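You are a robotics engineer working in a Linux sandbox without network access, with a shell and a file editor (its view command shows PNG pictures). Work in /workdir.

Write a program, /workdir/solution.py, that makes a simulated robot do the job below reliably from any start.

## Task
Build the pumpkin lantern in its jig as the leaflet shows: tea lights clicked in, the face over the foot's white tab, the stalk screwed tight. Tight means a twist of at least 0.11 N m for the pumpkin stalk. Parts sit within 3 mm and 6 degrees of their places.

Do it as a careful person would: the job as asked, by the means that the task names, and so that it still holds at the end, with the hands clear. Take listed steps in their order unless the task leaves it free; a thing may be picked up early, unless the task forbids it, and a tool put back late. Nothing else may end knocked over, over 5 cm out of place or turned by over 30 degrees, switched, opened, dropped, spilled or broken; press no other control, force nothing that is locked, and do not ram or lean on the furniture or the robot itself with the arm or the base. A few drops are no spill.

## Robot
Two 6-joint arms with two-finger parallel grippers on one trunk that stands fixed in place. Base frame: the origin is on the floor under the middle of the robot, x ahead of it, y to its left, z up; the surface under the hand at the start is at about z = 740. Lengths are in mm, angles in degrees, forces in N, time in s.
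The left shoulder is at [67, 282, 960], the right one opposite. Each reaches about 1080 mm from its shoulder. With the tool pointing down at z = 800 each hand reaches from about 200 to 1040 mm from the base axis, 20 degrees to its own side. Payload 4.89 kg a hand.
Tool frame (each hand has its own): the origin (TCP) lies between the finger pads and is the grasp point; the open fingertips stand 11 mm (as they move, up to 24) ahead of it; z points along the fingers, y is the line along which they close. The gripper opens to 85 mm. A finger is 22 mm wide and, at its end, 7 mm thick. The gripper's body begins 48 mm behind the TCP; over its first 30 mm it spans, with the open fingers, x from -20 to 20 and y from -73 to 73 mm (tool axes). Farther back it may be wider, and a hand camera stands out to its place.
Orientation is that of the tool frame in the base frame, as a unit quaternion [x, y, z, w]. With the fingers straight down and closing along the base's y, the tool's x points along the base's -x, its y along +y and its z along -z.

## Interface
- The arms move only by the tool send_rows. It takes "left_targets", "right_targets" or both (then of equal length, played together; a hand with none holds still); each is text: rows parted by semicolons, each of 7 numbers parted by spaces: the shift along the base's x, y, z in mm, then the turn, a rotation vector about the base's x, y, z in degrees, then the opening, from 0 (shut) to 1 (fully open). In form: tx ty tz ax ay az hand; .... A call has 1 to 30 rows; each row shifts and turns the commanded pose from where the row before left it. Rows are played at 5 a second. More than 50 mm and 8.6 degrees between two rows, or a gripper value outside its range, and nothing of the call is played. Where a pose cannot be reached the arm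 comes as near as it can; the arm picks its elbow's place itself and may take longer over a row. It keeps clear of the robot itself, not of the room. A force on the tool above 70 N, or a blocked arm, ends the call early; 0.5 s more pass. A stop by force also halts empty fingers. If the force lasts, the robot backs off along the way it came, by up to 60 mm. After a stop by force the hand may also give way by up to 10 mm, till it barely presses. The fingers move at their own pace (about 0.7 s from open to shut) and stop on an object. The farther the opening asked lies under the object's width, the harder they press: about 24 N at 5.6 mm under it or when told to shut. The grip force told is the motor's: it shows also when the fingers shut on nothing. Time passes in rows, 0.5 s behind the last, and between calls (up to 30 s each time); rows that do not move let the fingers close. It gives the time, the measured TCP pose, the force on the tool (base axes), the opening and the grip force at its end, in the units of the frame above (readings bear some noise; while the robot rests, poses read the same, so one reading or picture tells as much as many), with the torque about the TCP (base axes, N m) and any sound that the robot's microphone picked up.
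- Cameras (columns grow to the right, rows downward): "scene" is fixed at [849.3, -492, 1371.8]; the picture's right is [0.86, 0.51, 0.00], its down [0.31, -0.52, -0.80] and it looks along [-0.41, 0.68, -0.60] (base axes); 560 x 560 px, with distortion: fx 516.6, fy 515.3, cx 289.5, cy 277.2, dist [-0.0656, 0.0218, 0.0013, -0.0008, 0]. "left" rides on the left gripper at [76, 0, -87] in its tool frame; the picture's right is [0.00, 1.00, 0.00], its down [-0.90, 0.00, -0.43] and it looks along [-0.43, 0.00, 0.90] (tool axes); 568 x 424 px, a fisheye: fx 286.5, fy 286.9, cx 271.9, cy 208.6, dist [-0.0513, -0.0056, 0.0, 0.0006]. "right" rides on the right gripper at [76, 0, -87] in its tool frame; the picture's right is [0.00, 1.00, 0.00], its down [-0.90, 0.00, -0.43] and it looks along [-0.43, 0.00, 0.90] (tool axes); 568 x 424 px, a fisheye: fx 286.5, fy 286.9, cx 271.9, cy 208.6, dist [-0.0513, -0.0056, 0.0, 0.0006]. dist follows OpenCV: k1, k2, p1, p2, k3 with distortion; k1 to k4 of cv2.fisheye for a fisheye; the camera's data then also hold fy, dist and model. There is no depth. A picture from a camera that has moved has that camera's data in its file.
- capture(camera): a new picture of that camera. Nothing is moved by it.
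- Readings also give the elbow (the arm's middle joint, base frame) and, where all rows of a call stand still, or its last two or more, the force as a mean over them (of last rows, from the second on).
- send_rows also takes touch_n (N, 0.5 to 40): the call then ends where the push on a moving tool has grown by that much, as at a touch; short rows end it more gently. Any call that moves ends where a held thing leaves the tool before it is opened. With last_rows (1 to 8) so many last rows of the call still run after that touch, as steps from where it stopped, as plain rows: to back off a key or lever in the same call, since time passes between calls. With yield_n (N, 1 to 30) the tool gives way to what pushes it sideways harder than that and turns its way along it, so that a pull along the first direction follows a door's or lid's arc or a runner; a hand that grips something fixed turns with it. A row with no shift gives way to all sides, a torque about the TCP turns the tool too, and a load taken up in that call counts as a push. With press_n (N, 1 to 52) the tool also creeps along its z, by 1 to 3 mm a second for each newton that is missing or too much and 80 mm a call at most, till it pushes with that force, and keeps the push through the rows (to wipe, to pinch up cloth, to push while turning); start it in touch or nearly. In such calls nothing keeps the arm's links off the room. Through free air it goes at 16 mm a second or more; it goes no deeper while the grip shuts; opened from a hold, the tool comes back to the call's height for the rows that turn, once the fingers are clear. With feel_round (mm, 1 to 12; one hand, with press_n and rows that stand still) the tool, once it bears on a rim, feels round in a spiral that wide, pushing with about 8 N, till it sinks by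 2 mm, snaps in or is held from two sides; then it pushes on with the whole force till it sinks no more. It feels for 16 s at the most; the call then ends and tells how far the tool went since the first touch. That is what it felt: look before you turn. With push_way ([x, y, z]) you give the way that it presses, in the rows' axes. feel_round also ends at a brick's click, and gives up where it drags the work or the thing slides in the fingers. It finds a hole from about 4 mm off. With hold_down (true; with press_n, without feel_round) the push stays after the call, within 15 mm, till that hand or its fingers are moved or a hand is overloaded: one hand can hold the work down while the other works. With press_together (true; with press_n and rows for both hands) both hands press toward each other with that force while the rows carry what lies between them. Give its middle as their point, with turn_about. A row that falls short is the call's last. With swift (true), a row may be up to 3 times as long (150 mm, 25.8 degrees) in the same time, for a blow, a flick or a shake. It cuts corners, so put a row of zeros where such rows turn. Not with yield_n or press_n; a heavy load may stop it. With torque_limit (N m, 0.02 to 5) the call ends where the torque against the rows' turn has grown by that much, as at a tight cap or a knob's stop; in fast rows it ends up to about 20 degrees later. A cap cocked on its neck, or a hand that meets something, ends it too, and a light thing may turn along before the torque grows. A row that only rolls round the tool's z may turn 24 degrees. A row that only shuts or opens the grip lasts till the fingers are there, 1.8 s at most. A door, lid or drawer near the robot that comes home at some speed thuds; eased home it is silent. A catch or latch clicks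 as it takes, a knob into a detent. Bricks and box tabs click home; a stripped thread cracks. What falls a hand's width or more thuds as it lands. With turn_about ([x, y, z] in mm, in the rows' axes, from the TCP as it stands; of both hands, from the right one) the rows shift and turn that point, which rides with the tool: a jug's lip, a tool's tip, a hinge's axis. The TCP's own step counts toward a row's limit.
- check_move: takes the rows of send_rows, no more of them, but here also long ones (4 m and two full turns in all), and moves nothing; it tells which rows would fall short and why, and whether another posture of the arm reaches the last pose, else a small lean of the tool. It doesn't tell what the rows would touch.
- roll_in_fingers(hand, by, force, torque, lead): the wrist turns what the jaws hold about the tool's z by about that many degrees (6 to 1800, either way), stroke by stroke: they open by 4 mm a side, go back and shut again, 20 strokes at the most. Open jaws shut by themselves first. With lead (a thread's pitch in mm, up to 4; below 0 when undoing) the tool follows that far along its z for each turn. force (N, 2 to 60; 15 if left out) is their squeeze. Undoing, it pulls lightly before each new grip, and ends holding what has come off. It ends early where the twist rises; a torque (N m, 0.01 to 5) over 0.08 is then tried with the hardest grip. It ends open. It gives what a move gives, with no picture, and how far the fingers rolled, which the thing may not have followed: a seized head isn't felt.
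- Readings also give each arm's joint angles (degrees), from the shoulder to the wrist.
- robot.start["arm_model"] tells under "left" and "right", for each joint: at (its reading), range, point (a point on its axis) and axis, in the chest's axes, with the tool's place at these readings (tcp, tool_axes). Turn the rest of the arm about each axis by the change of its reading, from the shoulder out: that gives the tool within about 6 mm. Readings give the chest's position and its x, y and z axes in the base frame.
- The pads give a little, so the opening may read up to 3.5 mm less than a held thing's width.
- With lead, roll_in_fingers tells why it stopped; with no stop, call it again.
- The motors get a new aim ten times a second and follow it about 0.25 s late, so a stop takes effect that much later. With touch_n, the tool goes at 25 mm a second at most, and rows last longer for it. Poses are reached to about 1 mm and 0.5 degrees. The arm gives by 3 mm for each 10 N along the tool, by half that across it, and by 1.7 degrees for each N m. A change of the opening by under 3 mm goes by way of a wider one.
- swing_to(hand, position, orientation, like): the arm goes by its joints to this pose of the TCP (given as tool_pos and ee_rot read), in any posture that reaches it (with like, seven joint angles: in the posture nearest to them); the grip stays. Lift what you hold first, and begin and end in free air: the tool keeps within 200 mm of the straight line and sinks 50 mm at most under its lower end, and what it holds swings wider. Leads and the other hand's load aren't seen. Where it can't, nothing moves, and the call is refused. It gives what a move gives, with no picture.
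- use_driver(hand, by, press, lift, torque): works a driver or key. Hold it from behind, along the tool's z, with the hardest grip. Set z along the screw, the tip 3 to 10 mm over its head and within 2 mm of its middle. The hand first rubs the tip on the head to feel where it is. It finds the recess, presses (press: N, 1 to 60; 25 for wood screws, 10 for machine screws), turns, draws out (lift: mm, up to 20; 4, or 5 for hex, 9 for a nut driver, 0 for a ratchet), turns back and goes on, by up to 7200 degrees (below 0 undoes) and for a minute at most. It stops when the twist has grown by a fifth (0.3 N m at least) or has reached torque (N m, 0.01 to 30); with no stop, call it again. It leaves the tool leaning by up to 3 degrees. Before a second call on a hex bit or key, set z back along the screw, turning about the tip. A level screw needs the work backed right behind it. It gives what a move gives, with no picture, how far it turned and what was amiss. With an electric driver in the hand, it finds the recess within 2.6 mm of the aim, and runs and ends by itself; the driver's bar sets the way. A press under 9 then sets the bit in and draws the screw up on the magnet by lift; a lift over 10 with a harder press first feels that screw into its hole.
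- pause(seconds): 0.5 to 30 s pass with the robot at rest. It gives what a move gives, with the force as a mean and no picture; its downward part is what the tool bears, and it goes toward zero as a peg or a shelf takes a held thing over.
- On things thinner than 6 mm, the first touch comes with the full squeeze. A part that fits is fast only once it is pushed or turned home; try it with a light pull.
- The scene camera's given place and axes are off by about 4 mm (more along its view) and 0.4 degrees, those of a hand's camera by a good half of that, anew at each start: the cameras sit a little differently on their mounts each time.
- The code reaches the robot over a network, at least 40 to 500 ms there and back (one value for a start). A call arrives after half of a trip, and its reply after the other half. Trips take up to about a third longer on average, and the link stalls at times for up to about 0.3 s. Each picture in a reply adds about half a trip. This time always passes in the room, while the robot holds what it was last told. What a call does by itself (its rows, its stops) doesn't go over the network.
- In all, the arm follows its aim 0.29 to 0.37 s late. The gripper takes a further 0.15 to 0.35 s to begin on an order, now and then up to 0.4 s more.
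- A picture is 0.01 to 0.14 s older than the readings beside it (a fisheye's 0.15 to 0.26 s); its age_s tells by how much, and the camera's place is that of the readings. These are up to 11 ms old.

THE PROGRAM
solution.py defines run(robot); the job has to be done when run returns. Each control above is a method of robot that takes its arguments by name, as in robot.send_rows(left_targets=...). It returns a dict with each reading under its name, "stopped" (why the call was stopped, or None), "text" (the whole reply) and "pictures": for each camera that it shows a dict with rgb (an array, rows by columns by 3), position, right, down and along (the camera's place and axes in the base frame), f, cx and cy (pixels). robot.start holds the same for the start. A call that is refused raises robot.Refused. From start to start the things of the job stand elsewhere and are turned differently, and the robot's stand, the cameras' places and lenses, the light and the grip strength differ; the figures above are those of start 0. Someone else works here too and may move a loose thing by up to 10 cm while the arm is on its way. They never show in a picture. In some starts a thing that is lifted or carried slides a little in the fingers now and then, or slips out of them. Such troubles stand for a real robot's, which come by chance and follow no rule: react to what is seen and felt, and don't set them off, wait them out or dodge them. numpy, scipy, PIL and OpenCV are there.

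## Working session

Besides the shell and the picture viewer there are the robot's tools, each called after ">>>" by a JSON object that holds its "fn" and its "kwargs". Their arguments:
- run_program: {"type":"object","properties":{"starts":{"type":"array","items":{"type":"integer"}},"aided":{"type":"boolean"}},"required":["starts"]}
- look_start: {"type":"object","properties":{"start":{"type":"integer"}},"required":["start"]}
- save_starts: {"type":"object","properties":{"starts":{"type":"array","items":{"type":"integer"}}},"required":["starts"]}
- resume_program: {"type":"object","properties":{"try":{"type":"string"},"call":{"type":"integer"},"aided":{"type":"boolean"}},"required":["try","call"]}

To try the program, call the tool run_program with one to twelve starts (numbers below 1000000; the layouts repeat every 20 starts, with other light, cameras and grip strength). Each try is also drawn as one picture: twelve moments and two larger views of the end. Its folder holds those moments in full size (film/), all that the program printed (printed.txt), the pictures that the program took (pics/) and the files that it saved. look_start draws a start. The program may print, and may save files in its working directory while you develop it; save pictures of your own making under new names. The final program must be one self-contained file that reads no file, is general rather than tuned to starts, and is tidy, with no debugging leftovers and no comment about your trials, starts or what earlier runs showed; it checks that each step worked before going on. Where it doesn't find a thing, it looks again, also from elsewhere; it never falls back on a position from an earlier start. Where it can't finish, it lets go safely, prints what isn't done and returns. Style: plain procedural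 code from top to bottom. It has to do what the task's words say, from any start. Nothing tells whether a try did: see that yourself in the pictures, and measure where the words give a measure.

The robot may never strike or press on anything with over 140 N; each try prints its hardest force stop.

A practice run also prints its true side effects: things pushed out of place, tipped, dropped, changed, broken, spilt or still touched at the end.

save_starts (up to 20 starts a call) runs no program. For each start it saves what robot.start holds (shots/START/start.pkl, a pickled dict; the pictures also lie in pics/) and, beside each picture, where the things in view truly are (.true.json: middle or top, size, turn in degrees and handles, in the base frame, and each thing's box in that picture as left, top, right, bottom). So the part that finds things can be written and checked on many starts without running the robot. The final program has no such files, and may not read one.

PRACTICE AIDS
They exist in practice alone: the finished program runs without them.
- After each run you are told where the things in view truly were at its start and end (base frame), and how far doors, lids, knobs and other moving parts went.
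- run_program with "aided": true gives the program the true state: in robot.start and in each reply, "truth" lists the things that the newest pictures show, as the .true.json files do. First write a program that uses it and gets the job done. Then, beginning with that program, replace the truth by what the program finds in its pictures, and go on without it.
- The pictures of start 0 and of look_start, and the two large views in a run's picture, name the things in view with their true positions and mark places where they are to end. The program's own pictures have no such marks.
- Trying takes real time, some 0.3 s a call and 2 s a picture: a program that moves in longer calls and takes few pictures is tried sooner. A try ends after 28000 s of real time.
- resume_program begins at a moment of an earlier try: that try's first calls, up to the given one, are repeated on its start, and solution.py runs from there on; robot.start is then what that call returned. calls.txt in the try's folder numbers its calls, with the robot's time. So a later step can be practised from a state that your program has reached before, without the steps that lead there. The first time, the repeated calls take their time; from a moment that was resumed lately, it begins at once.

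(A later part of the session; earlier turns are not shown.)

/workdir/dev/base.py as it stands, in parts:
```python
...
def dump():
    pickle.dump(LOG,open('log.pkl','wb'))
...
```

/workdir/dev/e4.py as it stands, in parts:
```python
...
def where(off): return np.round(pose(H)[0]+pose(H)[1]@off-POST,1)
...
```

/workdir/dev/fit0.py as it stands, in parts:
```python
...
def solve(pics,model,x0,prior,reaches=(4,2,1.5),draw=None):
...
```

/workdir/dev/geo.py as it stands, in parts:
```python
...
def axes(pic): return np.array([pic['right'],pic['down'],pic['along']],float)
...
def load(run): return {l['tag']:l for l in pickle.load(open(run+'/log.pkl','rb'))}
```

View /workdir/dev/b.png

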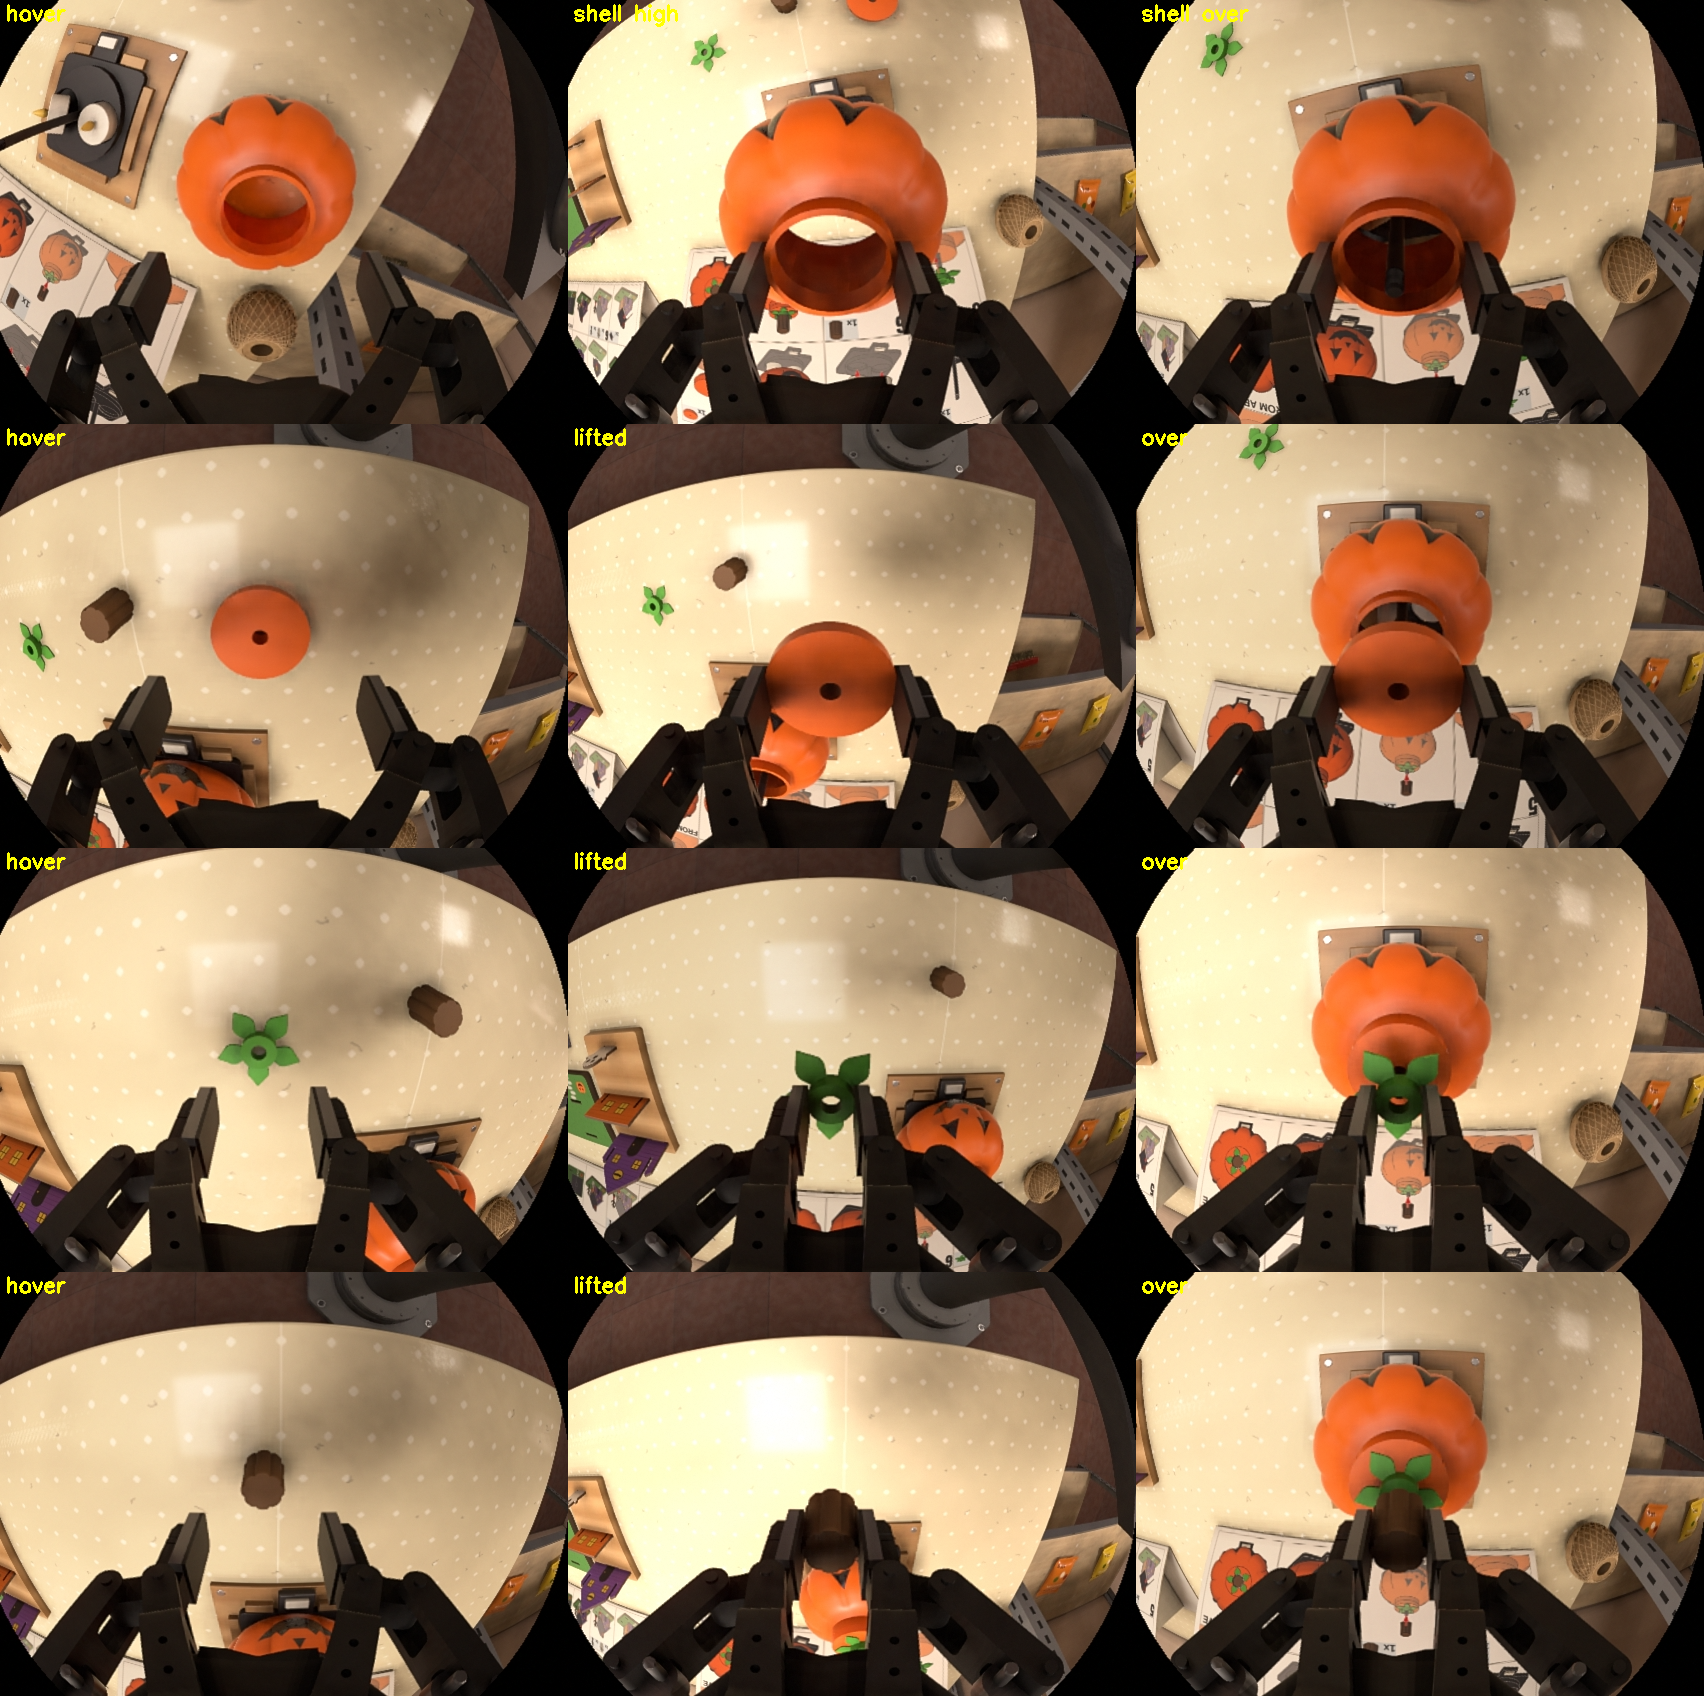

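View /workdir/dev/a.png

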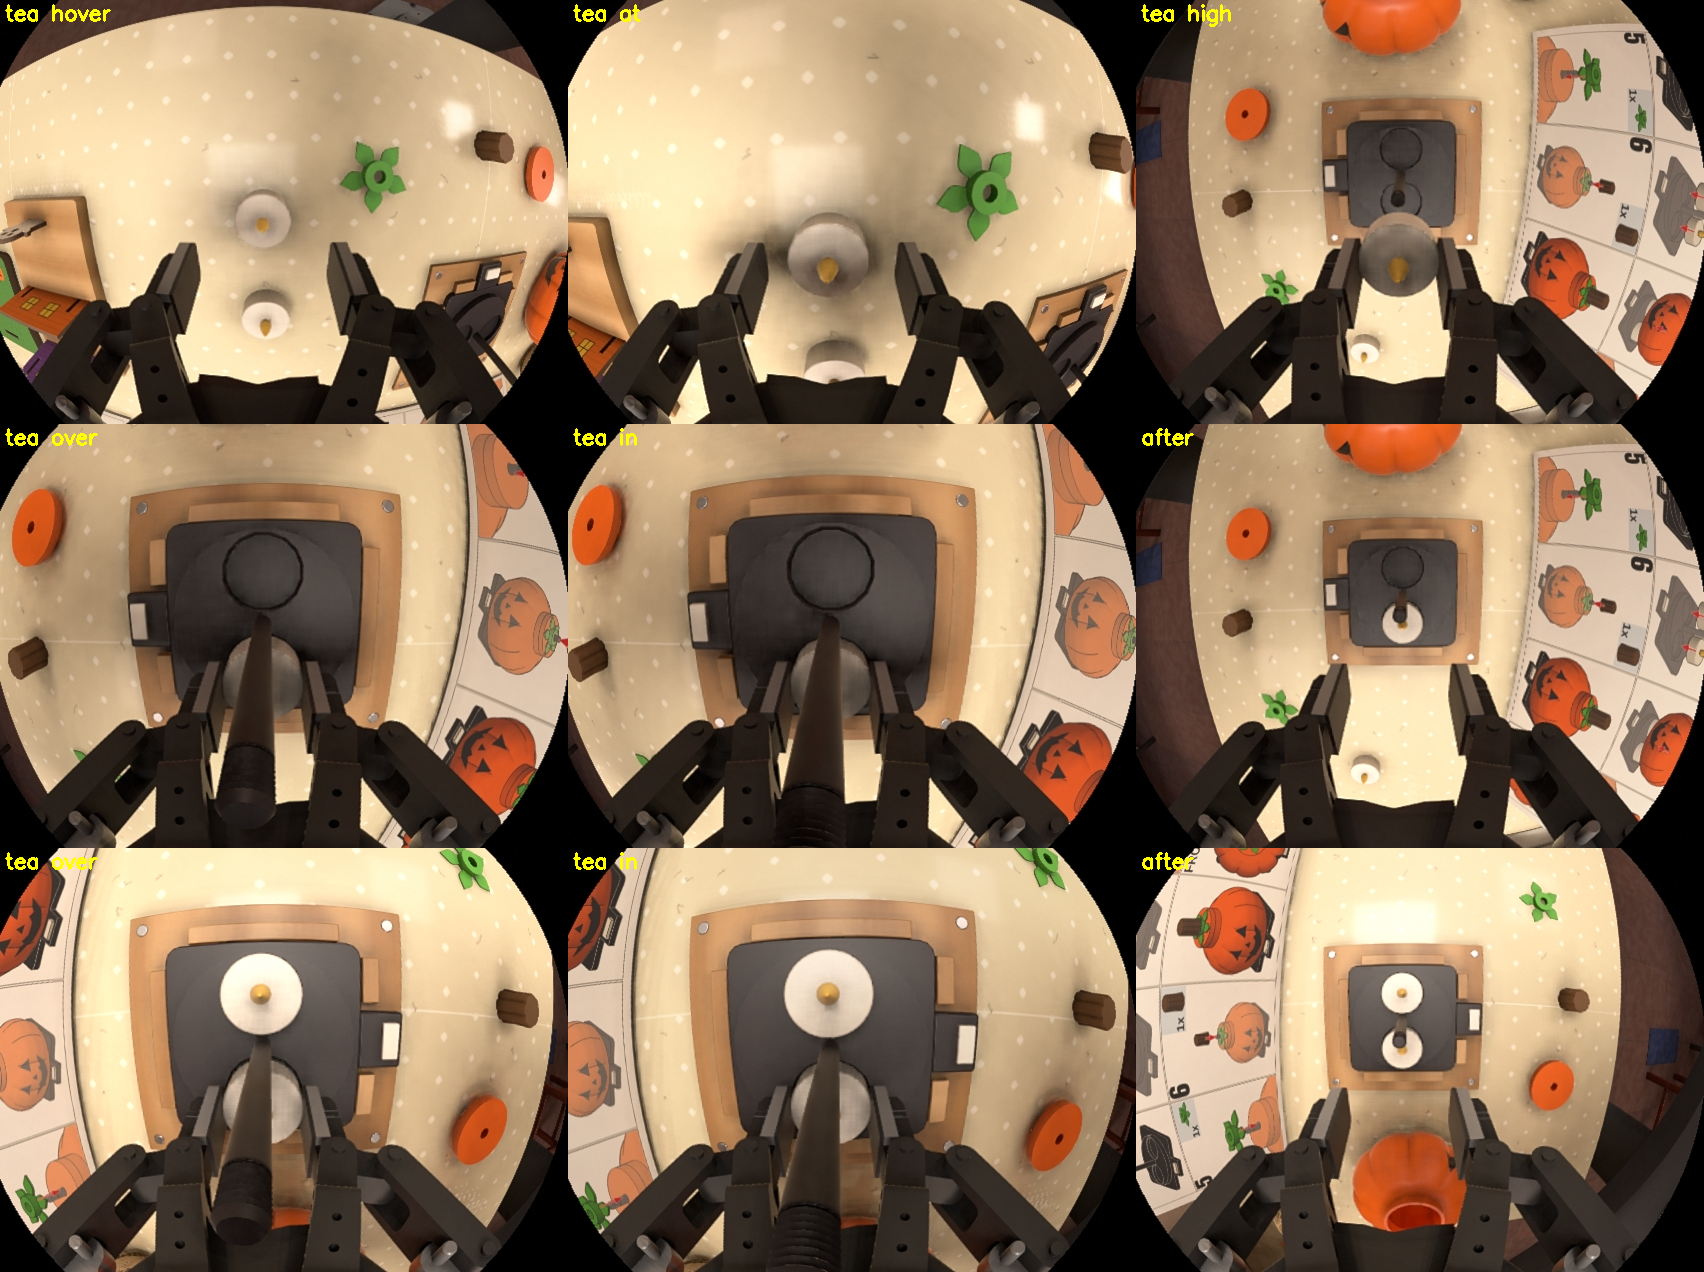

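```bash
cd /workdir; mkdir -p src; cat > src/a_base.py <<'E'
"""Builds the pumpkin lantern in its jig with the right arm and its hand camera.

Lengths are in mm and angles in degrees. A pose is a 4 x 4 matrix. A part's frame has its
origin in the middle of the part's underside. The frames of the jig and of the foot have
theirs on the table under the post, with the white tab toward -y.
"""
import cv2
import numpy as np
from scipy import ndimage
from scipy.spatial.transform import Rotation

TABLE = 740.0
SURVEY_Z = 1050.0
TRAVEL_Z = 945.0
FULL_OPENING = 85.0
CAMERA_PLACE = np.array([76.0, 0.0, -87.0])
FINGERS_DOWN = np.diag([-1.0, 1.0, -1.0])
UP = np.array([0.0, 0.0, 1.0])

state = {}


# ---------------------------------------------------------------- poses

def turn(x=0.0, y=0.0, z=0.0):
    return cv2.Rodrigues(np.radians([float(x), float(y), float(z)]))[0]


def turn_vector(rotation):
    return Rotation.from_matrix(rotation).as_rotvec(degrees=True)


def make_pose(position=(0, 0, 0), rotation=np.eye(3)):
    pose = np.eye(4)
    pose[:3, :3], pose[:3, 3] = rotation, position
    return pose


def flat_pose(x, y, yaw=0.0, z=TABLE):
    return make_pose((x, y, z), turn(z=yaw))


def hand_pose(position, yaw, lean=0.0):
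    """At yaw 0 the camera is on the hand's -x side; a positive lean raises the camera."""
    return make_pose(position, turn(z=yaw) @ turn(y=lean) @ FINGERS_DOWN)


def shifted(pose, shift):
    return make_pose(pose[:3, 3] + shift, pose[:3, :3])


def at_height(pose, z):
    return shifted(pose, (z - pose[2, 3]) * UP)


def carried(pose, points):
    return np.asarray(points, float) @ pose[:3, :3].T + pose[:3, 3]


def inverse(pose):
    return make_pose(-pose[:3, 3] @ pose[:3, :3], pose[:3, :3].T)


def yaw_of(pose):
    return np.degrees(np.arctan2(-pose[0, 1], pose[1, 1]))


def tilt_of(pose):
    return np.degrees(np.arccos(min(1.0, pose[2, 2])))


def bearing(vector):
    return np.degrees(np.arctan2(vector[1], vector[0]))


def heading(angle):
    angle = np.radians(angle)
    return np.stack([np.cos(angle), np.sin(angle), 0 * angle], -1)


def wrapped(angle, period=360.0):
    return (angle + period / 2) % period - period / 2


def apart(a, b):
    """The level distance between two poses."""
    return np.linalg.norm(a[:2, 3] - b[:2, 3])


# ---------------------------------------------------------------- the arm

def tool(hand="right"):
    reading = state["reading"]
    return make_pose(reading[hand + "_tool_pos"], Rotation.from_quat(reading[hand + "_ee_rot"]).as_matrix())


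def grip_width():
    return state["reading"]["right_gripper_width"]


def fingertip(width):
    """How far the fingertips stand ahead of the TCP at this opening."""
    return np.sqrt(57.0 ** 2 - (width / 2 - 6) ** 2) - 32.7


def shoulder(hand="right"):
    start = state["robot"].start
    return np.add(start["arm_model"][hand]["point"][0], start["chest position"])


def arm_posture(pose):
    """The right arm's base angle, wrist roll and stretch from shoulder to wrist for a tool pose."""
    wrist = pose[:3, 3] - 242 * pose[:3, 2] - shoulder()
    base = bearing(wrist) - np.degrees(np.arcsin(min(1.0, 134 / np.hypot(*wrist[:2]))))
    side = heading(base + 90)
    link = np.cross(side, pose[:3, 2])
    link /= np.linalg.norm(link)
    across = np.cross(pose[:3, 2], link)
    roll = np.degrees(np.arctan2(np.cross(across, pose[:3, 1]) @ pose[:3, 2], across @ pose[:3, 1]))
    first_wrist = wrist + 100 * link - 134 * side
    return base, roll, np.linalg.norm(first_wrist), first_wrist @ heading(base)


def reachable(pose):
    _, roll, stretch, ahead = arm_posture(pose)
    return abs(roll) < 168 and 160 < stretch < 795 and ahead > 110


def play(rows, hand="right", **options):
    """Sends rows of shift and turn with the present opening. Returns why they stopped, or None."""
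    opening = state["opening"] / FULL_OPENING if hand == "right" else 1.0
    for first in range(0, len(rows), 30):
        text = "; ".join(" ".join(f"{value:.3f}" for value in (*row, opening)) for row in rows[first:first + 30])
        state["reading"] = state["robot"].send_rows(**{hand + "_targets": text}, **options)
        if state["reading"]["stopped"]:
            break
    state["aim"] = tool()[:3, 3]
    return state["reading"]["stopped"]


def rows_between(start, goal, spin=0.0, step=40.0):
    """Rows along the straight line between two poses, turning by spin about the upright."""
    shift = goal[:3, 3] - start[:3, 3]
    rest = turn_vector(turn(z=-spin) @ goal[:3, :3] @ start[:3, :3].T)
    count = max(1, int(np.ceil(max(np.linalg.norm(shift) / step, np.hypot(abs(spin) + abs(rest[2]), np.hypot(*rest[:2])) / 8))))
    turns = [turn(z=spin * share) @ turn(*rest * share) for share in np.linspace(0, 1, count + 1)]
    return [[*shift / count, *turn_vector(after @ before.T)] for before, after in zip(turns, turns[1:])]


def move(*goals, step=40.0, **options):
    """Moves the right hand through the poses, turning the way round that the wrist allows."""
    start = tool()
    start[:3, 3] += 0.35 * (state["aim"] - start[:3, 3])
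    rows = []
    for goal in goals:
        before, after = arm_posture(start), arm_posture(goal)
        spin = (after[0] - after[1]) - (before[0] - before[1])
        spin += wrapped(yaw_of(goal) - yaw_of(start) - spin)
        rows += rows_between(start, goal, spin, step)
        start = goal
    stopped = play(rows + [[0.0] * 6], **options)
    if not stopped:
        state["aim"] = goals[-1][:3, 3]
    return stopped


def settle(goal, within=0.3):
    """Moves to the pose and corrects what the arm is off by."""
    for _ in range(5):
        if move(goal):
            return False
        if apart(tool(), goal) < within and abs(tool()[2, 3] - goal[2, 3]) < 1:
            break
    return True


def travel(goal, z=TRAVEL_Z):
    """Goes up, across and down to the pose."""
    here = tool()
    route = [at_height(here, max(z, here[2, 3])), at_height(goal, max(z, goal[2, 3])), goal]
    if move(*route):
        raise RuntimeError("the arm was stopped on its way")


def set_opening(width):
    state["opening"] = width
    play([[0.0] * 6] * 2)


def park_left_arm():
    """Draws the left hand back along its arm and lifts it out of the right arm's way."""
    base = state["reading"]["left_joint angles"][0]
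    start = tool("left")
    back = shifted(start, heading(base) * (260 - (start[:3, 3] - shoulder("left")) @ heading(base)))
    back = at_height(back, max(start[2, 3], 1120.0))
    rows = rows_between(start, back) + rows_between(back, at_height(back, 1400.0))
    if play(rows + [[0.0] * 6], hand="left"):
        print("The left arm stopped short of its parking place.")


# ---------------------------------------------------------------- pictures

def make_view(picture):
    view = dict(picture, rgb=picture["rgb"].astype(np.float32))
    view["pose"] = make_pose(picture["position"], np.transpose([picture["right"], picture["down"], picture["along"]]))
    rows, columns = np.indices(view["rgb"].shape[:2])
    view["valid"] = np.ones(rows.shape, np.uint8)
    if view["model"] == "fisheye":
        view["valid"][np.hypot(columns - view["cx"], rows - view["cy"]) > 285] = 0
    view["valid"][[0, -1]] = view["valid"][:, [0, -1]] = 0
    return view


def hand_view(picture, hand="right"):
    """A hand camera's picture with the calibrated camera pose and the fingers masked out."""
    view = make_view(picture)
    view["tool"] = tool(hand)
    view["pose"][:3, 3] = carried(view["tool"], CAMERA_PLACE)
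    view["mounted"] = view["pose"]
    view["pose"] = view["mounted"] @ state["mount"]
    width = state["reading"][hand + "_gripper_width"]
    half, tip = width / 2, fingertip(width)
    blocks = [[(-45, -52), (45, -52), (45, -70), (-45, -70)]]
    for side in (-1, 1):
        blocks.append([(side * y, z) for y in (half - 0.5, half + 9) for z in (tip + 0.5, tip - 42)])
        blocks.append([(side * y, z) for y, z in ((half + 4, tip - 14), (half + 17, tip - 22), (half + 28, tip - 36),
                                                  (85, -60), (75, -85), (8, -60), (half - 2, tip - 40))])
    for block, depth in zip(blocks, (38, 12, 19, 12, 19)):
        corners = np.array([(x, y, z) for y, z in block for x in (-depth, depth)])
        pixels = project(view, carried(view["tool"], corners))
        cv2.fillConvexPoly(view["valid"], cv2.convexHull(np.round(pixels).astype(np.int32)), 0)
    return view


def look():
    return hand_view(state["robot"].capture(camera="right")["pictures"]["right"])


def look_from(position, yaw):
    """Takes a picture with the camera as near to that position as the arm gets at about that yaw."""
    base = shoulder()
    for inward in range(0, 400, 20):
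        for change in (0, 20, -20, 45, -45):
            for sign in (1, -1):
                pose = hand_pose(position + sign * inward * heading(bearing(base - position)), yaw + change, 12.0)
                pose = shifted(pose, -pose[:3, :3] @ CAMERA_PLACE)
                pose[2, 3] = position[2]
                if reachable(pose):
                    travel(pose)
                    play([[0.0] * 6])
                    return look()
    raise RuntimeError("no viewpoint is within reach")


def lens(view, points):
    """The pixels of points that are given in the camera's axes."""
    x, y, z = points[..., 0], points[..., 1], points[..., 2]
    k = view["dist"]
    if view["model"] == "fisheye":
        radius = np.maximum(np.hypot(x, y), 1e-9)
        angle = np.arctan2(radius, z)
        scale = angle * np.polyval([k[3], k[2], k[1], k[0], 1], angle ** 2) / radius
        u, v = x * scale, y * scale
    else:
        x, y = np.clip(x / np.maximum(z, 1), -2, 2), np.clip(y / np.maximum(z, 1), -2, 2)
        square = x * x + y * y
        scale = np.polyval([k[4], k[1], k[0], 1], square)
        u = x * scale + 2 * k[2] * x * y + k[3] * (square + 2 * x * x)
        v = y * scale + 2 * k[3] * x * y + k[2] * (square + 2 * y * y)
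    return np.stack([view["f"] * u + view["cx"], view["fy"] * v + view["cy"]], -1)


def project(view, points):
    return lens(view, carried(inverse(view["pose"]), points))


def sample(image, pixels):
    """The image's values at a two-dimensional array of pixels; zero outside it."""
    return cv2.remap(image, pixels.astype(np.float32), None, cv2.INTER_LINEAR)


def grid(xs, ys, z=0.0):
    x, y = np.meshgrid(xs, ys)
    return np.stack([x, y, np.full(x.shape, z)], -1)


# ---------------------------------------------------------------- fitting outlines to pictures
# An outline has one row a point: its place, its tangent (anticlockwise round the thing, as the
# camera sees it) and the colour that grows outward across the edge, or zeros for any change.

RED, GREEN, BLUE = np.eye(3)
WHITE = np.ones(3) / np.sqrt(3)
ANY = np.zeros(3)


def line(start, end, colour, spacing=2.0):
    start, end = np.array(start, float), np.array(end, float)
    length = np.linalg.norm(end - start)
    count = max(1, int(length / spacing))
    points = start + np.outer((np.arange(count) + 0.5) / count, end - start)
    return np.hstack([points, np.tile([*(end - start) / length, *colour], (count, 1))])


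def arc(radius, z, colour, middle=0.0, span=180.0, centre=(0, 0), spacing=2.0):
    count = max(3, int(np.radians(2 * span) * radius / spacing))
    angles = middle + span * ((2 * np.arange(count) + 1) / count - 1)
    return np.hstack([radius * heading(angles) + [*centre, z], heading(angles + 90), np.tile(colour, (count, 1))])


def flanks(radius, low, high, colour, eye):
    """The two sides of an upright cylinder as seen from the eye."""
    spread = np.degrees(np.arccos(min(1.0, radius / np.hypot(*eye[:2]))))
    right, left = radius * heading(bearing(eye) + spread), radius * heading(bearing(eye) - spread)
    sides = np.vstack([line(right + low * UP, right + high * UP, colour), line(left + high * UP, left + low * UP, colour)])
    return sides if np.hypot(*eye[:2]) > radius + 0.15 * eye[2] else sides[:0]


def turned_outline(outline, yaw):
    return np.hstack([outline[:, :3] @ turn(z=yaw).T, outline[:, 3:6] @ turn(z=yaw).T, outline[:, 6:]])


def find_edges(view, to_camera, outline, reach):
    """Searches across the outline for edges; gives the pixels, normals, offsets and which were seen."""
    pixels = lens(view, carried(to_camera, outline[:, :3]))
    along = lens(view, carried(to_camera, outline[:, :3] + 0.1 * outline[:, 3:6])) - pixels
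    along /= np.linalg.norm(along, axis=1, keepdims=True) + 1e-9
    normals = along[:, ::-1] * [-1, 1]
    steps = np.arange(-reach - 2, reach + 2.1, 0.5)
    across = pixels[:, None] + steps[None, :, None] * normals[:, None]
    strips = sum(sample(view["rgb"], across + side * along[:, None]) for side in (-1, 0, 1)) / 3
    slopes = 2 * ndimage.gaussian_filter1d(strips, 1.5, axis=1, order=1)
    strength = np.where(outline[:, 6:].any(1)[:, None], np.einsum("nsc,nc->ns", slopes, outline[:, 6:]),
                        np.linalg.norm(slopes, axis=2))
    peaks = (strength >= np.roll(strength, 1, 1)) & (strength >= np.roll(strength, -1, 1)) & (abs(steps) <= reach)
    best = np.argmax(np.where(peaks, strength, 0) / (1 + (steps / reach) ** 2), axis=1).clip(1, len(steps) - 2)
    index = np.arange(len(best))
    before, top, after = strength[index, best - 1], strength[index, best], strength[index, best + 1]
    offsets = steps[best] + 0.25 * (before - after) / np.minimum(before - 2 * top + after, -1e-6)
    in_view = sample(view["valid"], across)[:, abs(steps) <= 2].all(1)
    return pixels, normals, np.where(peaks[index, best] & (top > 2.5), offsets, 1e3), in_view


def fit_outlines(sightings, start, spread, reaches=(5, 3, 2, 2)):
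    """Fits numbers so that outlines lie on the pictures' edges.

    A sighting is a view, a function from the eye's place to an outline, and a function from the
    numbers to the outline's pose in the camera's axes. Gives the numbers and the share of the
    points in view that lie on an edge.
    """
    start = np.array(start, float)
    numbers, prior = start.copy(), np.diag(0.3 / np.array(spread, float)) ** 2
    for reach in reaches:
        offsets, slopes = [], []
        for view, outline_from, to_camera in sightings:
            pose = to_camera(numbers)
            outline = outline_from(inverse(pose)[:3, 3])
            pixels, normals, found, in_view = find_edges(view, pose, outline, reach)
            nudged = [lens(view, carried(to_camera(numbers + nudge), outline[:, :3])) for nudge in 0.01 * np.eye(len(start))]
            offsets.append(found[in_view])
            slopes.append(np.transpose([((other - pixels) * normals).sum(1) / 0.01 for other in nudged])[in_view])
        offsets, slopes = np.concatenate(offsets), np.vstack(slopes)
        change = np.zeros(len(start))
        for scale in np.geomspace(reach, 0.2 * reach, 6):
            weighted = slopes.T / (1 + ((offsets - slopes @ change) / scale) ** 2) ** 2
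            change = np.linalg.solve(weighted @ slopes + prior, weighted @ offsets + prior @ (start - numbers))
        numbers += change
    return numbers, np.sum(abs(offsets - slopes @ change) < 0.9) / max(len(offsets), 25)


def sighting(view, outline_from, pose_from):
    """A sighting of a thing whose pose in the base frame follows from the numbers."""
    to_camera = inverse(view["pose"])
    return view, outline_from, lambda numbers: to_camera @ pose_from(numbers)


E
cat > src/b_jig.py <<'E'
# ---------------------------------------------------------------- the jig and the foot

SOCKET_X = 24.7
POST_TOP = 136.0


def board_outline(eye):
    sides = []
    for yaw, (x, y) in zip((0, 90, 180, 270), ((75, 80), (80, 75)) * 2):
        if eye @ heading(yaw) < x - 5:
            sides.append(turned_outline(line((x, 5 - y, 6), (x, y - 5, 6), BLUE, 4), yaw))
    return np.vstack(sides)


def label_outline(eye):
    corners = np.array([(10, -73.3, 18.4), (10, -63.3, 18.4), (-10, -63.3, 18.4), (-10, -73.3, 18.4)])
    return np.vstack([line(0.85 * a + 0.15 * b, 0.15 * a + 0.85 * b, -WHITE, 1.2)
                      for a, b in zip(corners, np.roll(corners, -1, 0))])


def foot_outline(eye):
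    edges = [label_outline(eye), flanks(3.8, 70, 122, WHITE, eye)]
    for yaw in (0, 90, 180, 270):
        if eye @ heading(yaw) < 50:
            edges += [turned_outline(line((52, y, 14), (52, y + 22, 14), RED), yaw) for y in (-42, 20)]
    return np.vstack(edges)


def jig_pattern(yaw, pitch):
    """The jig from above, in the logarithms of its colours over the cloth's."""
    steps = np.arange(-96, 96.1, pitch)
    x, y, _ = np.moveaxis(grid(steps, steps) @ turn(z=yaw), -1, 0)
    pattern = np.zeros(x.shape + (3,), np.float32)
    pattern[(abs(x) < 75) & (abs(y) < 80)] = -0.2, -0.45, -0.6
    pattern[(abs(x) < 53) & (abs(y) < 53) | (abs(x) < 16) & (abs(y + 60) < 18)] = -1.2, -1.15, -1.0
    pattern[(abs(x) < 10) & (abs(y + 68) < 5)] = 0.0
    return cv2.GaussianBlur(pattern, (0, 0), 2.5 / pitch)


def match_jig(view, middle, half, pitch, yaws):
    """The best match of the jig's pattern in a square of the table: its score and its pose."""
    steps = np.arange(-half, half + 0.1, pitch)
    pixels = project(view, grid(middle[0] + steps, middle[1] + steps, TABLE + 12))
    above = np.log(sample(cv2.GaussianBlur(view["rgb"], (0, 0), 0.7), pixels) + 15)
    valid = sample(view["valid"], pixels).astype(np.float32)
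    best = 0.0, None
    for yaw in yaws:
        pattern = jig_pattern(yaw, pitch)
        scores = cv2.matchTemplate(above, pattern, cv2.TM_CCOEFF_NORMED)
        scores *= cv2.matchTemplate(valid, np.ones(pattern.shape[:2], np.float32), cv2.TM_CCORR) > 0.8 * pattern[..., 0].size
        _, score, _, (column, row) = cv2.minMaxLoc(scores)
        if score > best[0]:
            best = score, flat_pose(middle[0] + steps[column] + 96, middle[1] + steps[row] + 96, yaw)
    return best


def facing(position):
    """The yaw at which the camera is on the robot's side of the hand."""
    return bearing(position - shoulder())


def find_jig():
    """Finds the jig roughly, from the first pictures or else from a scan, and confirms it from above."""
    pictures = state["robot"].start["pictures"]
    views = [make_view(pictures[name]) for name in ("scene", "right", "left") if name in pictures]
    scan = [np.array([x, y, SURVEY_Z + 30]) for x, y in ((550, 50), (550, -250), (750, -100), (350, -50))]
    for viewpoint in [None] + scan:
        if viewpoint is not None:
            views = [look_from(viewpoint, facing(viewpoint))]
        matches = [match_jig(view, (650, 0), 600, 4, range(0, 360, 10)) for view in views]
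        for score, guess in sorted(matches, key=lambda match: -match[0]):
            if score < 0.65 or np.hypot(*(guess[:3, 3] - shoulder())[:2]) > 950:
                continue
            over = guess[:3, 3] - 50 * heading(facing(guess[:3, 3])) + (SURVEY_Z - TABLE) * UP
            view = look_from(over, facing(over))
            score, jig = match_jig(view, guess[:2, 3], 160, 2, range(0, 360, 3))
            if score > 0.75:
                return jig, view
    raise RuntimeError("the jig was not found")


def survey(jig):
    """Pictures of the table on both sides of the jig and in front of it, with the hand turned about."""
    views = []
    for x, y, change in ((-150, -110, 0), (-40, -130, 70), (110, -170, -20), (270, -110, 0), (200, 30, -60), (60, 0, -130)):
        position = carried(jig, (x, y, SURVEY_Z - TABLE))
        views.append(look_from(position, yaw_of(jig) + 90 + change))
    return views


def mount_pose(numbers):
    return make_pose(numbers[:3], turn(*numbers[3:6]))


def calibrate(jig, views):
    """Fits the hand camera's mount together with the poses of the jig and of the foot in it."""
    def board_pose(numbers):
        return flat_pose(*numbers[6:9])

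    def foot_pose(numbers):
        return board_pose(numbers) @ flat_pose(*numbers[9:12], z=0)

    def seen(view, outline_from, pose_from):
        return view, outline_from, lambda numbers: inverse(view["mounted"] @ mount_pose(numbers)) @ pose_from(numbers)

    start = [0] * 6 + [*jig[:2, 3], yaw_of(jig), 0, 0, 0]
    sightings = [seen(view, *pair) for view in views for pair in ((board_outline, board_pose), (foot_outline, foot_pose))]
    numbers, share = fit_outlines(sightings, start, [3] * 3 + [0.5] * 3 + [5, 5, 3, 0.5, 0.5, 0.5], (10, 8, 6, 4, 3, 2, 2))
    if share < 0.6:
        return None
    state["mount"] = mount_pose(numbers)
    for view in views:
        view["pose"] = view["mounted"] @ state["mount"]
    print("mount", np.round(numbers, 2), round(share, 2))
    return foot_pose(numbers)


E
cat > src/z_stageA.py <<'E'
def run(robot):
    state.update(robot=robot, reading=robot.start, opening=FULL_OPENING, mount=np.eye(4))
    state["aim"] = tool()[:3, 3]
    park_left_arm()
    print('left', state['reading']['left_tool_pos'], state['reading']['left_elbow'])
    jig, view = find_jig()
    views = [view] + survey(jig)
    print(calibrate(jig, views))
E
cat > src/wrap.py <<'E'


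# ---- development wrapper
import pickle as _pickle, time as _time, traceback as _tb
_run = run
class _Logged:
    def __init__(self, robot):
        self._r = robot; self.start = robot.start; self.Refused = robot.Refused; self.log = []; self.last = robot.start; self.n = 0
    def __getattr__(self, name):
        def f(**k):
            r = getattr(self._r, name)(**k); self.n += 1
            if name == 'capture':
                import inspect
                tag = '/'.join(fr.function for fr in inspect.stack()[2:5])
                self.log.append(dict(tag=tag, n=self.n, pic=r['pictures'][k['camera']], truth=r.get('truth'), mount=state['mount'].copy(),
                                     r={a: b for a, b in self.last.items() if a not in ('pictures', 'truth', 'arm_model', 'text')}))
            elif 'right_tool_pos' in r:
                self.last = r
                with open('moves.txt', 'a') as fh:
                    print(self.n, name, {a: (b if not isinstance(b, str) else (b.count(';') + 1, b.split(';')[0])) for a, b in k.items()}, '\n    t', r['t'], r['right_tool_pos'], 'F', r['right_contact_force'], 'T', r['right_wrist_torque'], 'w', r['right_gripper_width'], r['right_grip_force'], 'q7', r['right_joint angles'][-1],
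                          r['stopped'] or '', {a: b for a, b in r.items() if not a.startswith(('left_', 'right_', 'chest')) and a not in ('text', 'truth', 'pictures', 't', 'stopped') and 'joints allow' not in a} or '', file=fh)
            return r
        return f
def run(robot):
    L = _Logged(robot); t0 = _time.time(); c0 = _time.process_time()
    try:
        _run(L)
    except Exception:
        print(_tb.format_exc())
    finally:
        _pickle.dump(dict(start={a: b for a, b in robot.start.items() if a != 'pictures'}, log=L.log), open('log.pkl', 'wb'))
        print('wall %.0f cpu %.0f sim %.0f calls %d pics %d' % (_time.time() - t0, _time.process_time() - c0, L.last['t'], L.n, len(L.log)))
E
cat src/a_base.py src/b_jig.py src/z_stageA.py > dev/main.py
cat > dev/t1.py <<'E'
from main import *
import pickle, json, time, types
for i in range(20):
    s=pickle.load(open(f'shots/{i}/start.pkl','rb'))
    state.update(robot=types.SimpleNamespace(start=s),reading=s,mount=np.eye(4))
    f=[t for c in ('scene','left','right') for t in json.load(open(f'shots/{i}/pics/000_{c}.true.json'))['things'] if t['name']=='lantern foot'][0]
    P=np.array(f['centre'])+turn(z=f['yaw'])@[0,13,0]
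    o=[];t=time.time()
    for c in ('scene','right','left'):
        sc,g=match_jig(make_view(s['pictures'][c]),(650,0),600,4,range(0,360,10))
        o.append(f"{sc:.2f} d{np.hypot(*(g[:2,3]-P[:2])):4.0f} y{wrapped(yaw_of(g)-f['yaw']):4.0f}")
    print(i,o,round(time.time()-t,1),np.round(arm_posture(tool()),1),s['right_joint angles'][::6],np.round(s['left_tool_pos']),np.round(s['right_tool_pos']))
E
OMP_NUM_THREADS=1 python3 dev/t1.py
```

```text
0 ['0.85 d   8 y   5', '0.89 d   8 y  -5', '0.72 d   5 y -95'] 4.7 [ 17.8  17.8 607.  516. ] [17.8, 17.8] [ 469.  306. 1052.] [ 606. -104. 1038.]
1 ['0.90 d   4 y   5', '0.89 d   9 y 175', '0.60 d 515 y-175'] 4.8 [ 11.9  11.9 530.5 407.9] [11.9, 11.9] [ 444.  166. 1051.] [ 529. -184. 1057.]
2 ['0.93 d  11 y  -5', '0.92 d   2 y  -5', '0.65 d   4 y   5'] 5.2 [ -2.7  -2.7 592.6 510.4] [-2.7, -2.6] [ 364.  135. 1030.] [ 676. -314. 1019.]
3 ['0.92 d  14 y   0', '0.87 d   4 y   0', '0.91 d   1 y   0'] 4.9 [  7.9   7.9 586.2 457.7] [7.9, 7.9] [ 497.  260. 1056.] [ 594. -211. 1084.]
4 ['0.68 d  23 y-145', '0.85 d   4 y  -5', '0.62 d 447 y  95'] 3.2 [ 14.2  14.2 581.3 503. ] [14.2, 14.3] [ 457.  325. 1091.] [ 611. -142. 1009.]
5 ['0.86 d   8 y   5', '0.75 d   6 y  -5', '0.77 d   7 y   5'] 4.7 [-3.000e-01 -3.000e-01  5.625e+02  4.828e+02] [-0.3, -0.3] [ 506.  241. 1062.] [ 643. -289. 1007.]
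6 ['0.92 d   7 y   5', '0.89 d   1 y  -5', '0.86 d   3 y  -5'] 4.5 [ 14.7  14.7 519.2 429.4] [14.7, 14.7] [ 440.  178. 1090.] [ 538. -156. 1010.]
7 ['0.85 d   6 y -95', '0.89 d   5 y  -5', '0.65 d   2 y   5'] 4.9 [  6.1   6.1 556.5 478.5] [6.1, 6.1] [ 366.  128. 1085.] [ 621. -225. 1002.]
8 ['0.80 d   7 y -90', '0.83 d   4 y -90', '0.73 d   7 y   0'] 5.1 [-39.2 -39.3 450.5 318.9] [-39.3, -39.4] [ 560.  -14. 1003.] [ 469. -582. 1036.]
9 ['0.89 d  10 y   5', '0.89 d   6 y   5', '0.63 d  11 y  95'] 4.8 [ 15.7  15.7 564.3 437.2] [15.6, 15.6] [ 485.  281. 1095.] [ 541. -146. 1075.]
10 ['0.87 d   4 y   0', '0.89 d   5 y   0', '0.90 d   2 y   0'] 5.0 [-39.9 -39.9 481.9 370.2] [-39.9, -39.9] [ 557.  -60. 1023.] [ 507. -619. 1027.]
11 ['0.86 d  13 y   0', '0.61 d 385 y-170', '0.84 d   2 y   0'] 5.0 [  5.7   5.7 619.9 538.3] [5.7, 5.7] [520. 209. 999.] [ 682. -223. 1026.]
12 ['0.87 d   9 y   5', '0.88 d   2 y  -5', '0.60 d  12 y  85'] 4.9 [  8.    8.  526.4 435.2] [8.1, 8.1] [ 364.  134. 1024.] [ 571. -212. 1014.]
13 ['0.93 d  11 y   5', '0.85 d  11 y 175', '0.63 d   3 y 175'] 5.0 [ 16.   16.  569.6 440. ] [16.0, 16.0] [ 472.  303. 1034.] [ 542. -142. 1080.]
14 ['0.88 d  11 y  -5', '0.88 d   2 y  -5', '0.63 d   5 y  85'] 5.0 [ 14.3  14.3 558.  469.8] [14.4, 14.4] [ 416.  229. 1033.] [ 579. -149. 1019.]
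15 ['0.90 d   4 y  -5', '0.91 d   8 y  -5', '0.91 d   2 y  -5'] 5.0 [  2.5   2.5 553.4 484.7] [2.4, 2.4] [ 728.  302. 1050.] [ 638. -261.  985.]
16 ['0.89 d  12 y  -5', '0.92 d   5 y  -5', '0.65 d   4 y  95'] 4.8 [ 11.   11.  600.5 482.1] [11.0, 11.0] [ 425.  210. 1087.] [ 606. -177. 1076.]
17 ['0.89 d   3 y   5', '0.88 d   7 y  -5', '0.58 d   8 y  95'] 5.0 [ 20.1  20.1 563.  472.7] [20.0, 20.0] [ 458.  322. 1069.] [ 552.  -98. 1024.]
18 ['0.90 d   6 y   5', '0.91 d   2 y  -5', '0.62 d   9 y  85'] 4.6 [ -0.8  -0.8 572.8 502.1] [-0.7, -0.7] [ 504.  246. 1026.] [ 664. -294.  994.]
19 ['0.93 d   7 y   0', '0.76 d  19 y -10', '0.89 d   4 y   0'] 5.0 [ 11.7  11.6 559.  478.4] [11.6, 11.6] [ 487.  277. 1022.] [ 599. -172. 1007.]
```

```bash
cd /workdir; python3 - <<'E'
s=open('src/b_jig.py').read()
s=s.replace('''    pattern[(abs(x) < 75) & (abs(y) < 80)] = -0.2, -0.45, -0.6
    pattern[(abs(x) < 53) & (abs(y) < 53) | (abs(x) < 16) & (abs(y + 60) < 18)] = -1.2, -1.15, -1.0
    pattern[(abs(x) < 10) & (abs(y + 68) < 5)] = 0.0
''','''    pattern[(abs(x) < 77) & (abs(y) < 77)] = -0.2, -0.45, -0.6
    pattern[(abs(x) < 53) & (abs(y) < 53)] = -1.2, -1.15, -1.0
''')
s=s.replace('''def match_jig(view, middle, half, pitch, yaws):
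    """The best match of the jig's pattern in a square of the table: its score and its pose."""''','''def match_jig(view, middle, half, pitch):
    """The best match of the jig's pattern in a square of the table: its score and its pose but for quarter turns."""''')
s=s.replace("for yaw in yaws:","for yaw in np.arange(0, 90, 1.5 * pitch):")
s=s.replace(", 4, range(0, 360, 10))",", 4)").replace(", 2, range(0, 360, 3))",", 2)")
s=s.replace('''def facing(''','''def tab_contrast(view, jig):
    """How much lighter the place of the white label is than the black tab on both sides of it."""
    blue = sample(view["rgb"], project(view, carried(jig, grid(np.arange(-20, 20.1), np.arange(-71, -65.0), 18.4))))[..., 2]
    across = np.log(blue.mean(0) + 15)
    return across[16:25].mean() - max(across[:12].min(), across[-12:].min())


def facing(''')
s=s.replace('''            if score > 0.75:
                return jig, view
''','''            if score > 0.75:
                jig = max((jig @ flat_pose(0, 0, yaw, 0) for yaw in (0, 90, 180, 270)), key=lambda pose: tab_contrast(view, pose))
                print('jig', score, [round(tab_contrast(view, jig @ flat_pose(0, 0, yaw, 0)), 2) for yaw in (0, 90, 180, 270)])
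                if tab_contrast(view, jig) > 0.4:
                    return jig, view
''')
open('src/b_jig.py','w').write(s)
E
cat src/a_base.py src/b_jig.py src/z_stageA.py > dev/main.py; cat dev/main.py src/wrap.py > solution.py
```

```text
(no output)
```

>>> {"fn": "run_program", "kwargs": {"starts": [0,8], "aided": true}}

```text
start 0: the program ran to its end; ended at 37 s after 22 calls; force stops 0; side effects: none; picture: runs/009_start0/film.png
truly, at the start (base frame, mm): pumpkin shell middle [463.0, 272.0, 786.0], turned -10.0 degrees; pumpkin lid middle [428.0, 84.0, 748.0], turned 122.0 degrees; leaf collar middle [584.0, -50.0, 744.0], turned 114.0 degrees; tea light middle [662.0, -89.0, 759.0], turned -173.0 degrees; tea light middle [716.0, -33.0, 759.0], turned 58.0 degrees; pumpkin stalk middle [485.0, 3.0, 756.0], turned -135.0 degrees; ball of twine middle [522.0, 418.0, 776.0], turned -46.0 degrees; ghost middle [813.0, -233.0, 778.0], turned -45.0 degrees; lantern foot middle [588.0, 143.0, 811.0], turned -45.0 degrees; house side middle [866.0, -180.0, 779.0], turned -45.0 degrees; leaflet middle [792.0, 275.0, 873.0], turned -49.0 degrees; door gable middle [919.0, -127.0, 811.0], turned -45.0 degrees; slotted block middle [866.0, -180.0, 748.0], turned -45.0 degrees
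truly, at the end (base frame, mm): pumpkin shell middle [463.0, 272.0, 786.0], turned -10.0 degrees; pumpkin lid middle [428.0, 84.0, 748.0], turned 122.0 degrees; leaf collar middle [584.0, -50.0, 744.0], turned 114.0 degrees; tea light middle [662.0, -89.0, 759.0], turned -173.0 degrees; tea light middle [716.0, -33.0, 759.0], turned 58.0 degrees; pumpkin stalk middle [485.0, 3.0, 756.0], turned -135.0 degrees; lantern foot middle [588.0, 143.0, 811.0], turned -45.0 degrees; leaflet middle [792.0, 275.0, 873.0], turned -49.0 degrees; door gable middle [919.0, -127.0, 811.0], turned -45.0 degrees; house side middle [866.0, -180.0, 779.0], turned -45.0 degrees; ghost middle [813.0, -233.0, 778.0], turned -45.0 degrees; slotted block middle [866.0, -180.0, 748.0], turned -45.0 degrees
left [315.4, 315.1, 1399.9] [-70.9, 393.8, 1362.3]
jig 0.8736868500709534 [np.float32(0.97), np.float32(0.06), np.float32(0.01), np.float32(0.12)]
mount [ 3.8600e+00 -2.9000e-01  1.3000e-01 -1.9000e-01  3.5000e-01  1.1000e-01
  5.9758e+02  1.5262e+02 -4.5010e+01  1.4000e-01 -5.4000e-01  1.1000e-01] 0.92
[[ 7.08309563e-01  7.05901950e-01  0.00000000e+00  5.97297817e+02]
 [-7.05901950e-01  7.08309563e-01  0.00000000e+00  1.52144713e+02]
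 [ 0.00000000e+00  0.00000000e+00  1.00000000e+00  7.40000000e+02]
 [ 0.00000000e+00  0.00000000e+00  0.00000000e+00  1.00000000e+00]]
wall 52 cpu 3 sim 37 calls 22 pics 7

start 8: the program ran to its end; ended at 33 s after 22 calls; force stops 0; side effects: none; picture: runs/009_start8/film.png
truly, at the start (base frame, mm): pumpkin shell middle [424.0, -120.0, 786.0], turned -88.0 degrees; pumpkin lid middle [272.0, -155.0, 748.0], turned 67.0 degrees; leaf collar middle [295.0, -286.0, 744.0], turned 77.0 degrees; tea light middle [324.0, -378.0, 759.0], turned 107.0 degrees; tea light middle [470.0, -538.0, 759.0], turned 83.0 degrees; pumpkin stalk middle [547.0, -477.0, 756.0], turned 131.0 degrees; ball of twine middle [626.0, -54.0, 776.0], turned -86.0 degrees; door gable middle [510.0, -690.0, 811.0], turned -90.0 degrees; house side middle [435.0, -690.0, 779.0], turned -90.0 degrees; ghost middle [360.0, -690.0, 778.0], turned -90.0 degrees; slotted block middle [435.0, -690.0, 748.0], turned -90.0 degrees; lantern foot middle [467.0, -265.0, 811.0], turned -90.0 degrees; leaflet middle [729.0, -352.0, 873.0], turned -85.0 degrees; garden base middle [480.0, -885.0, 748.0], turned -90.0 degrees; house roof middle [310.0, -885.0, 789.0], turned -90.0 degrees
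truly, at the end (base frame, mm): pumpkin shell middle [424.0, -120.0, 786.0], turned -88.0 degrees; pumpkin lid middle [272.0, -155.0, 748.0], turned 67.0 degrees; leaf collar middle [295.0, -286.0, 744.0], turned 77.0 degrees; tea light middle [324.0, -378.0, 759.0], turned 107.0 degrees; tea light middle [470.0, -538.0, 759.0], turned 83.0 degrees; pumpkin stalk middle [547.0, -477.0, 756.0], turned 131.0 degrees; lantern foot middle [467.0, -265.0, 811.0], turned -90.0 degrees; leaflet middle [729.0, -352.0, 873.0], turned -85.0 degrees; ball of twine middle [626.0, -54.0, 776.0], turned -86.0 degrees; door gable middle [510.0, -690.0, 811.0], turned -90.0 degrees; house side middle [435.0, -690.0, 779.0], turned -90.0 degrees; ghost middle [360.0, -690.0, 778.0], turned -90.0 degrees; slotted block middle [435.0, -690.0, 748.0], turned -90.0 degrees
The left arm stopped short of its parking place.
left [584.6, -0.5, 1169.4] [208.2, 338.3, 1353.0]
jig 0.8004453182220459 [np.float32(1.04), np.float32(0.09), np.float32(-0.0), np.float32(0.08)]
mount [ 3.1000e-01  4.0000e-01  7.7000e-01 -6.5000e-01  9.0000e-02 -2.4000e-01
  4.7988e+02 -2.6514e+02 -8.9990e+01  2.0000e-01 -4.7000e-01  3.0000e-02] 0.95
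[[ 7.31276263e-04  9.99999733e-01  0.00000000e+00  4.79412878e+02]
 [-9.99999733e-01  7.31276263e-04  0.00000000e+00 -2.65341515e+02]
 [ 0.00000000e+00  0.00000000e+00  1.00000000e+00  7.40000000e+02]
 [ 0.00000000e+00  0.00000000e+00  0.00000000e+00  1.00000000e+00]]
wall 51 cpu 4 sim 33 calls 22 pics 7
```

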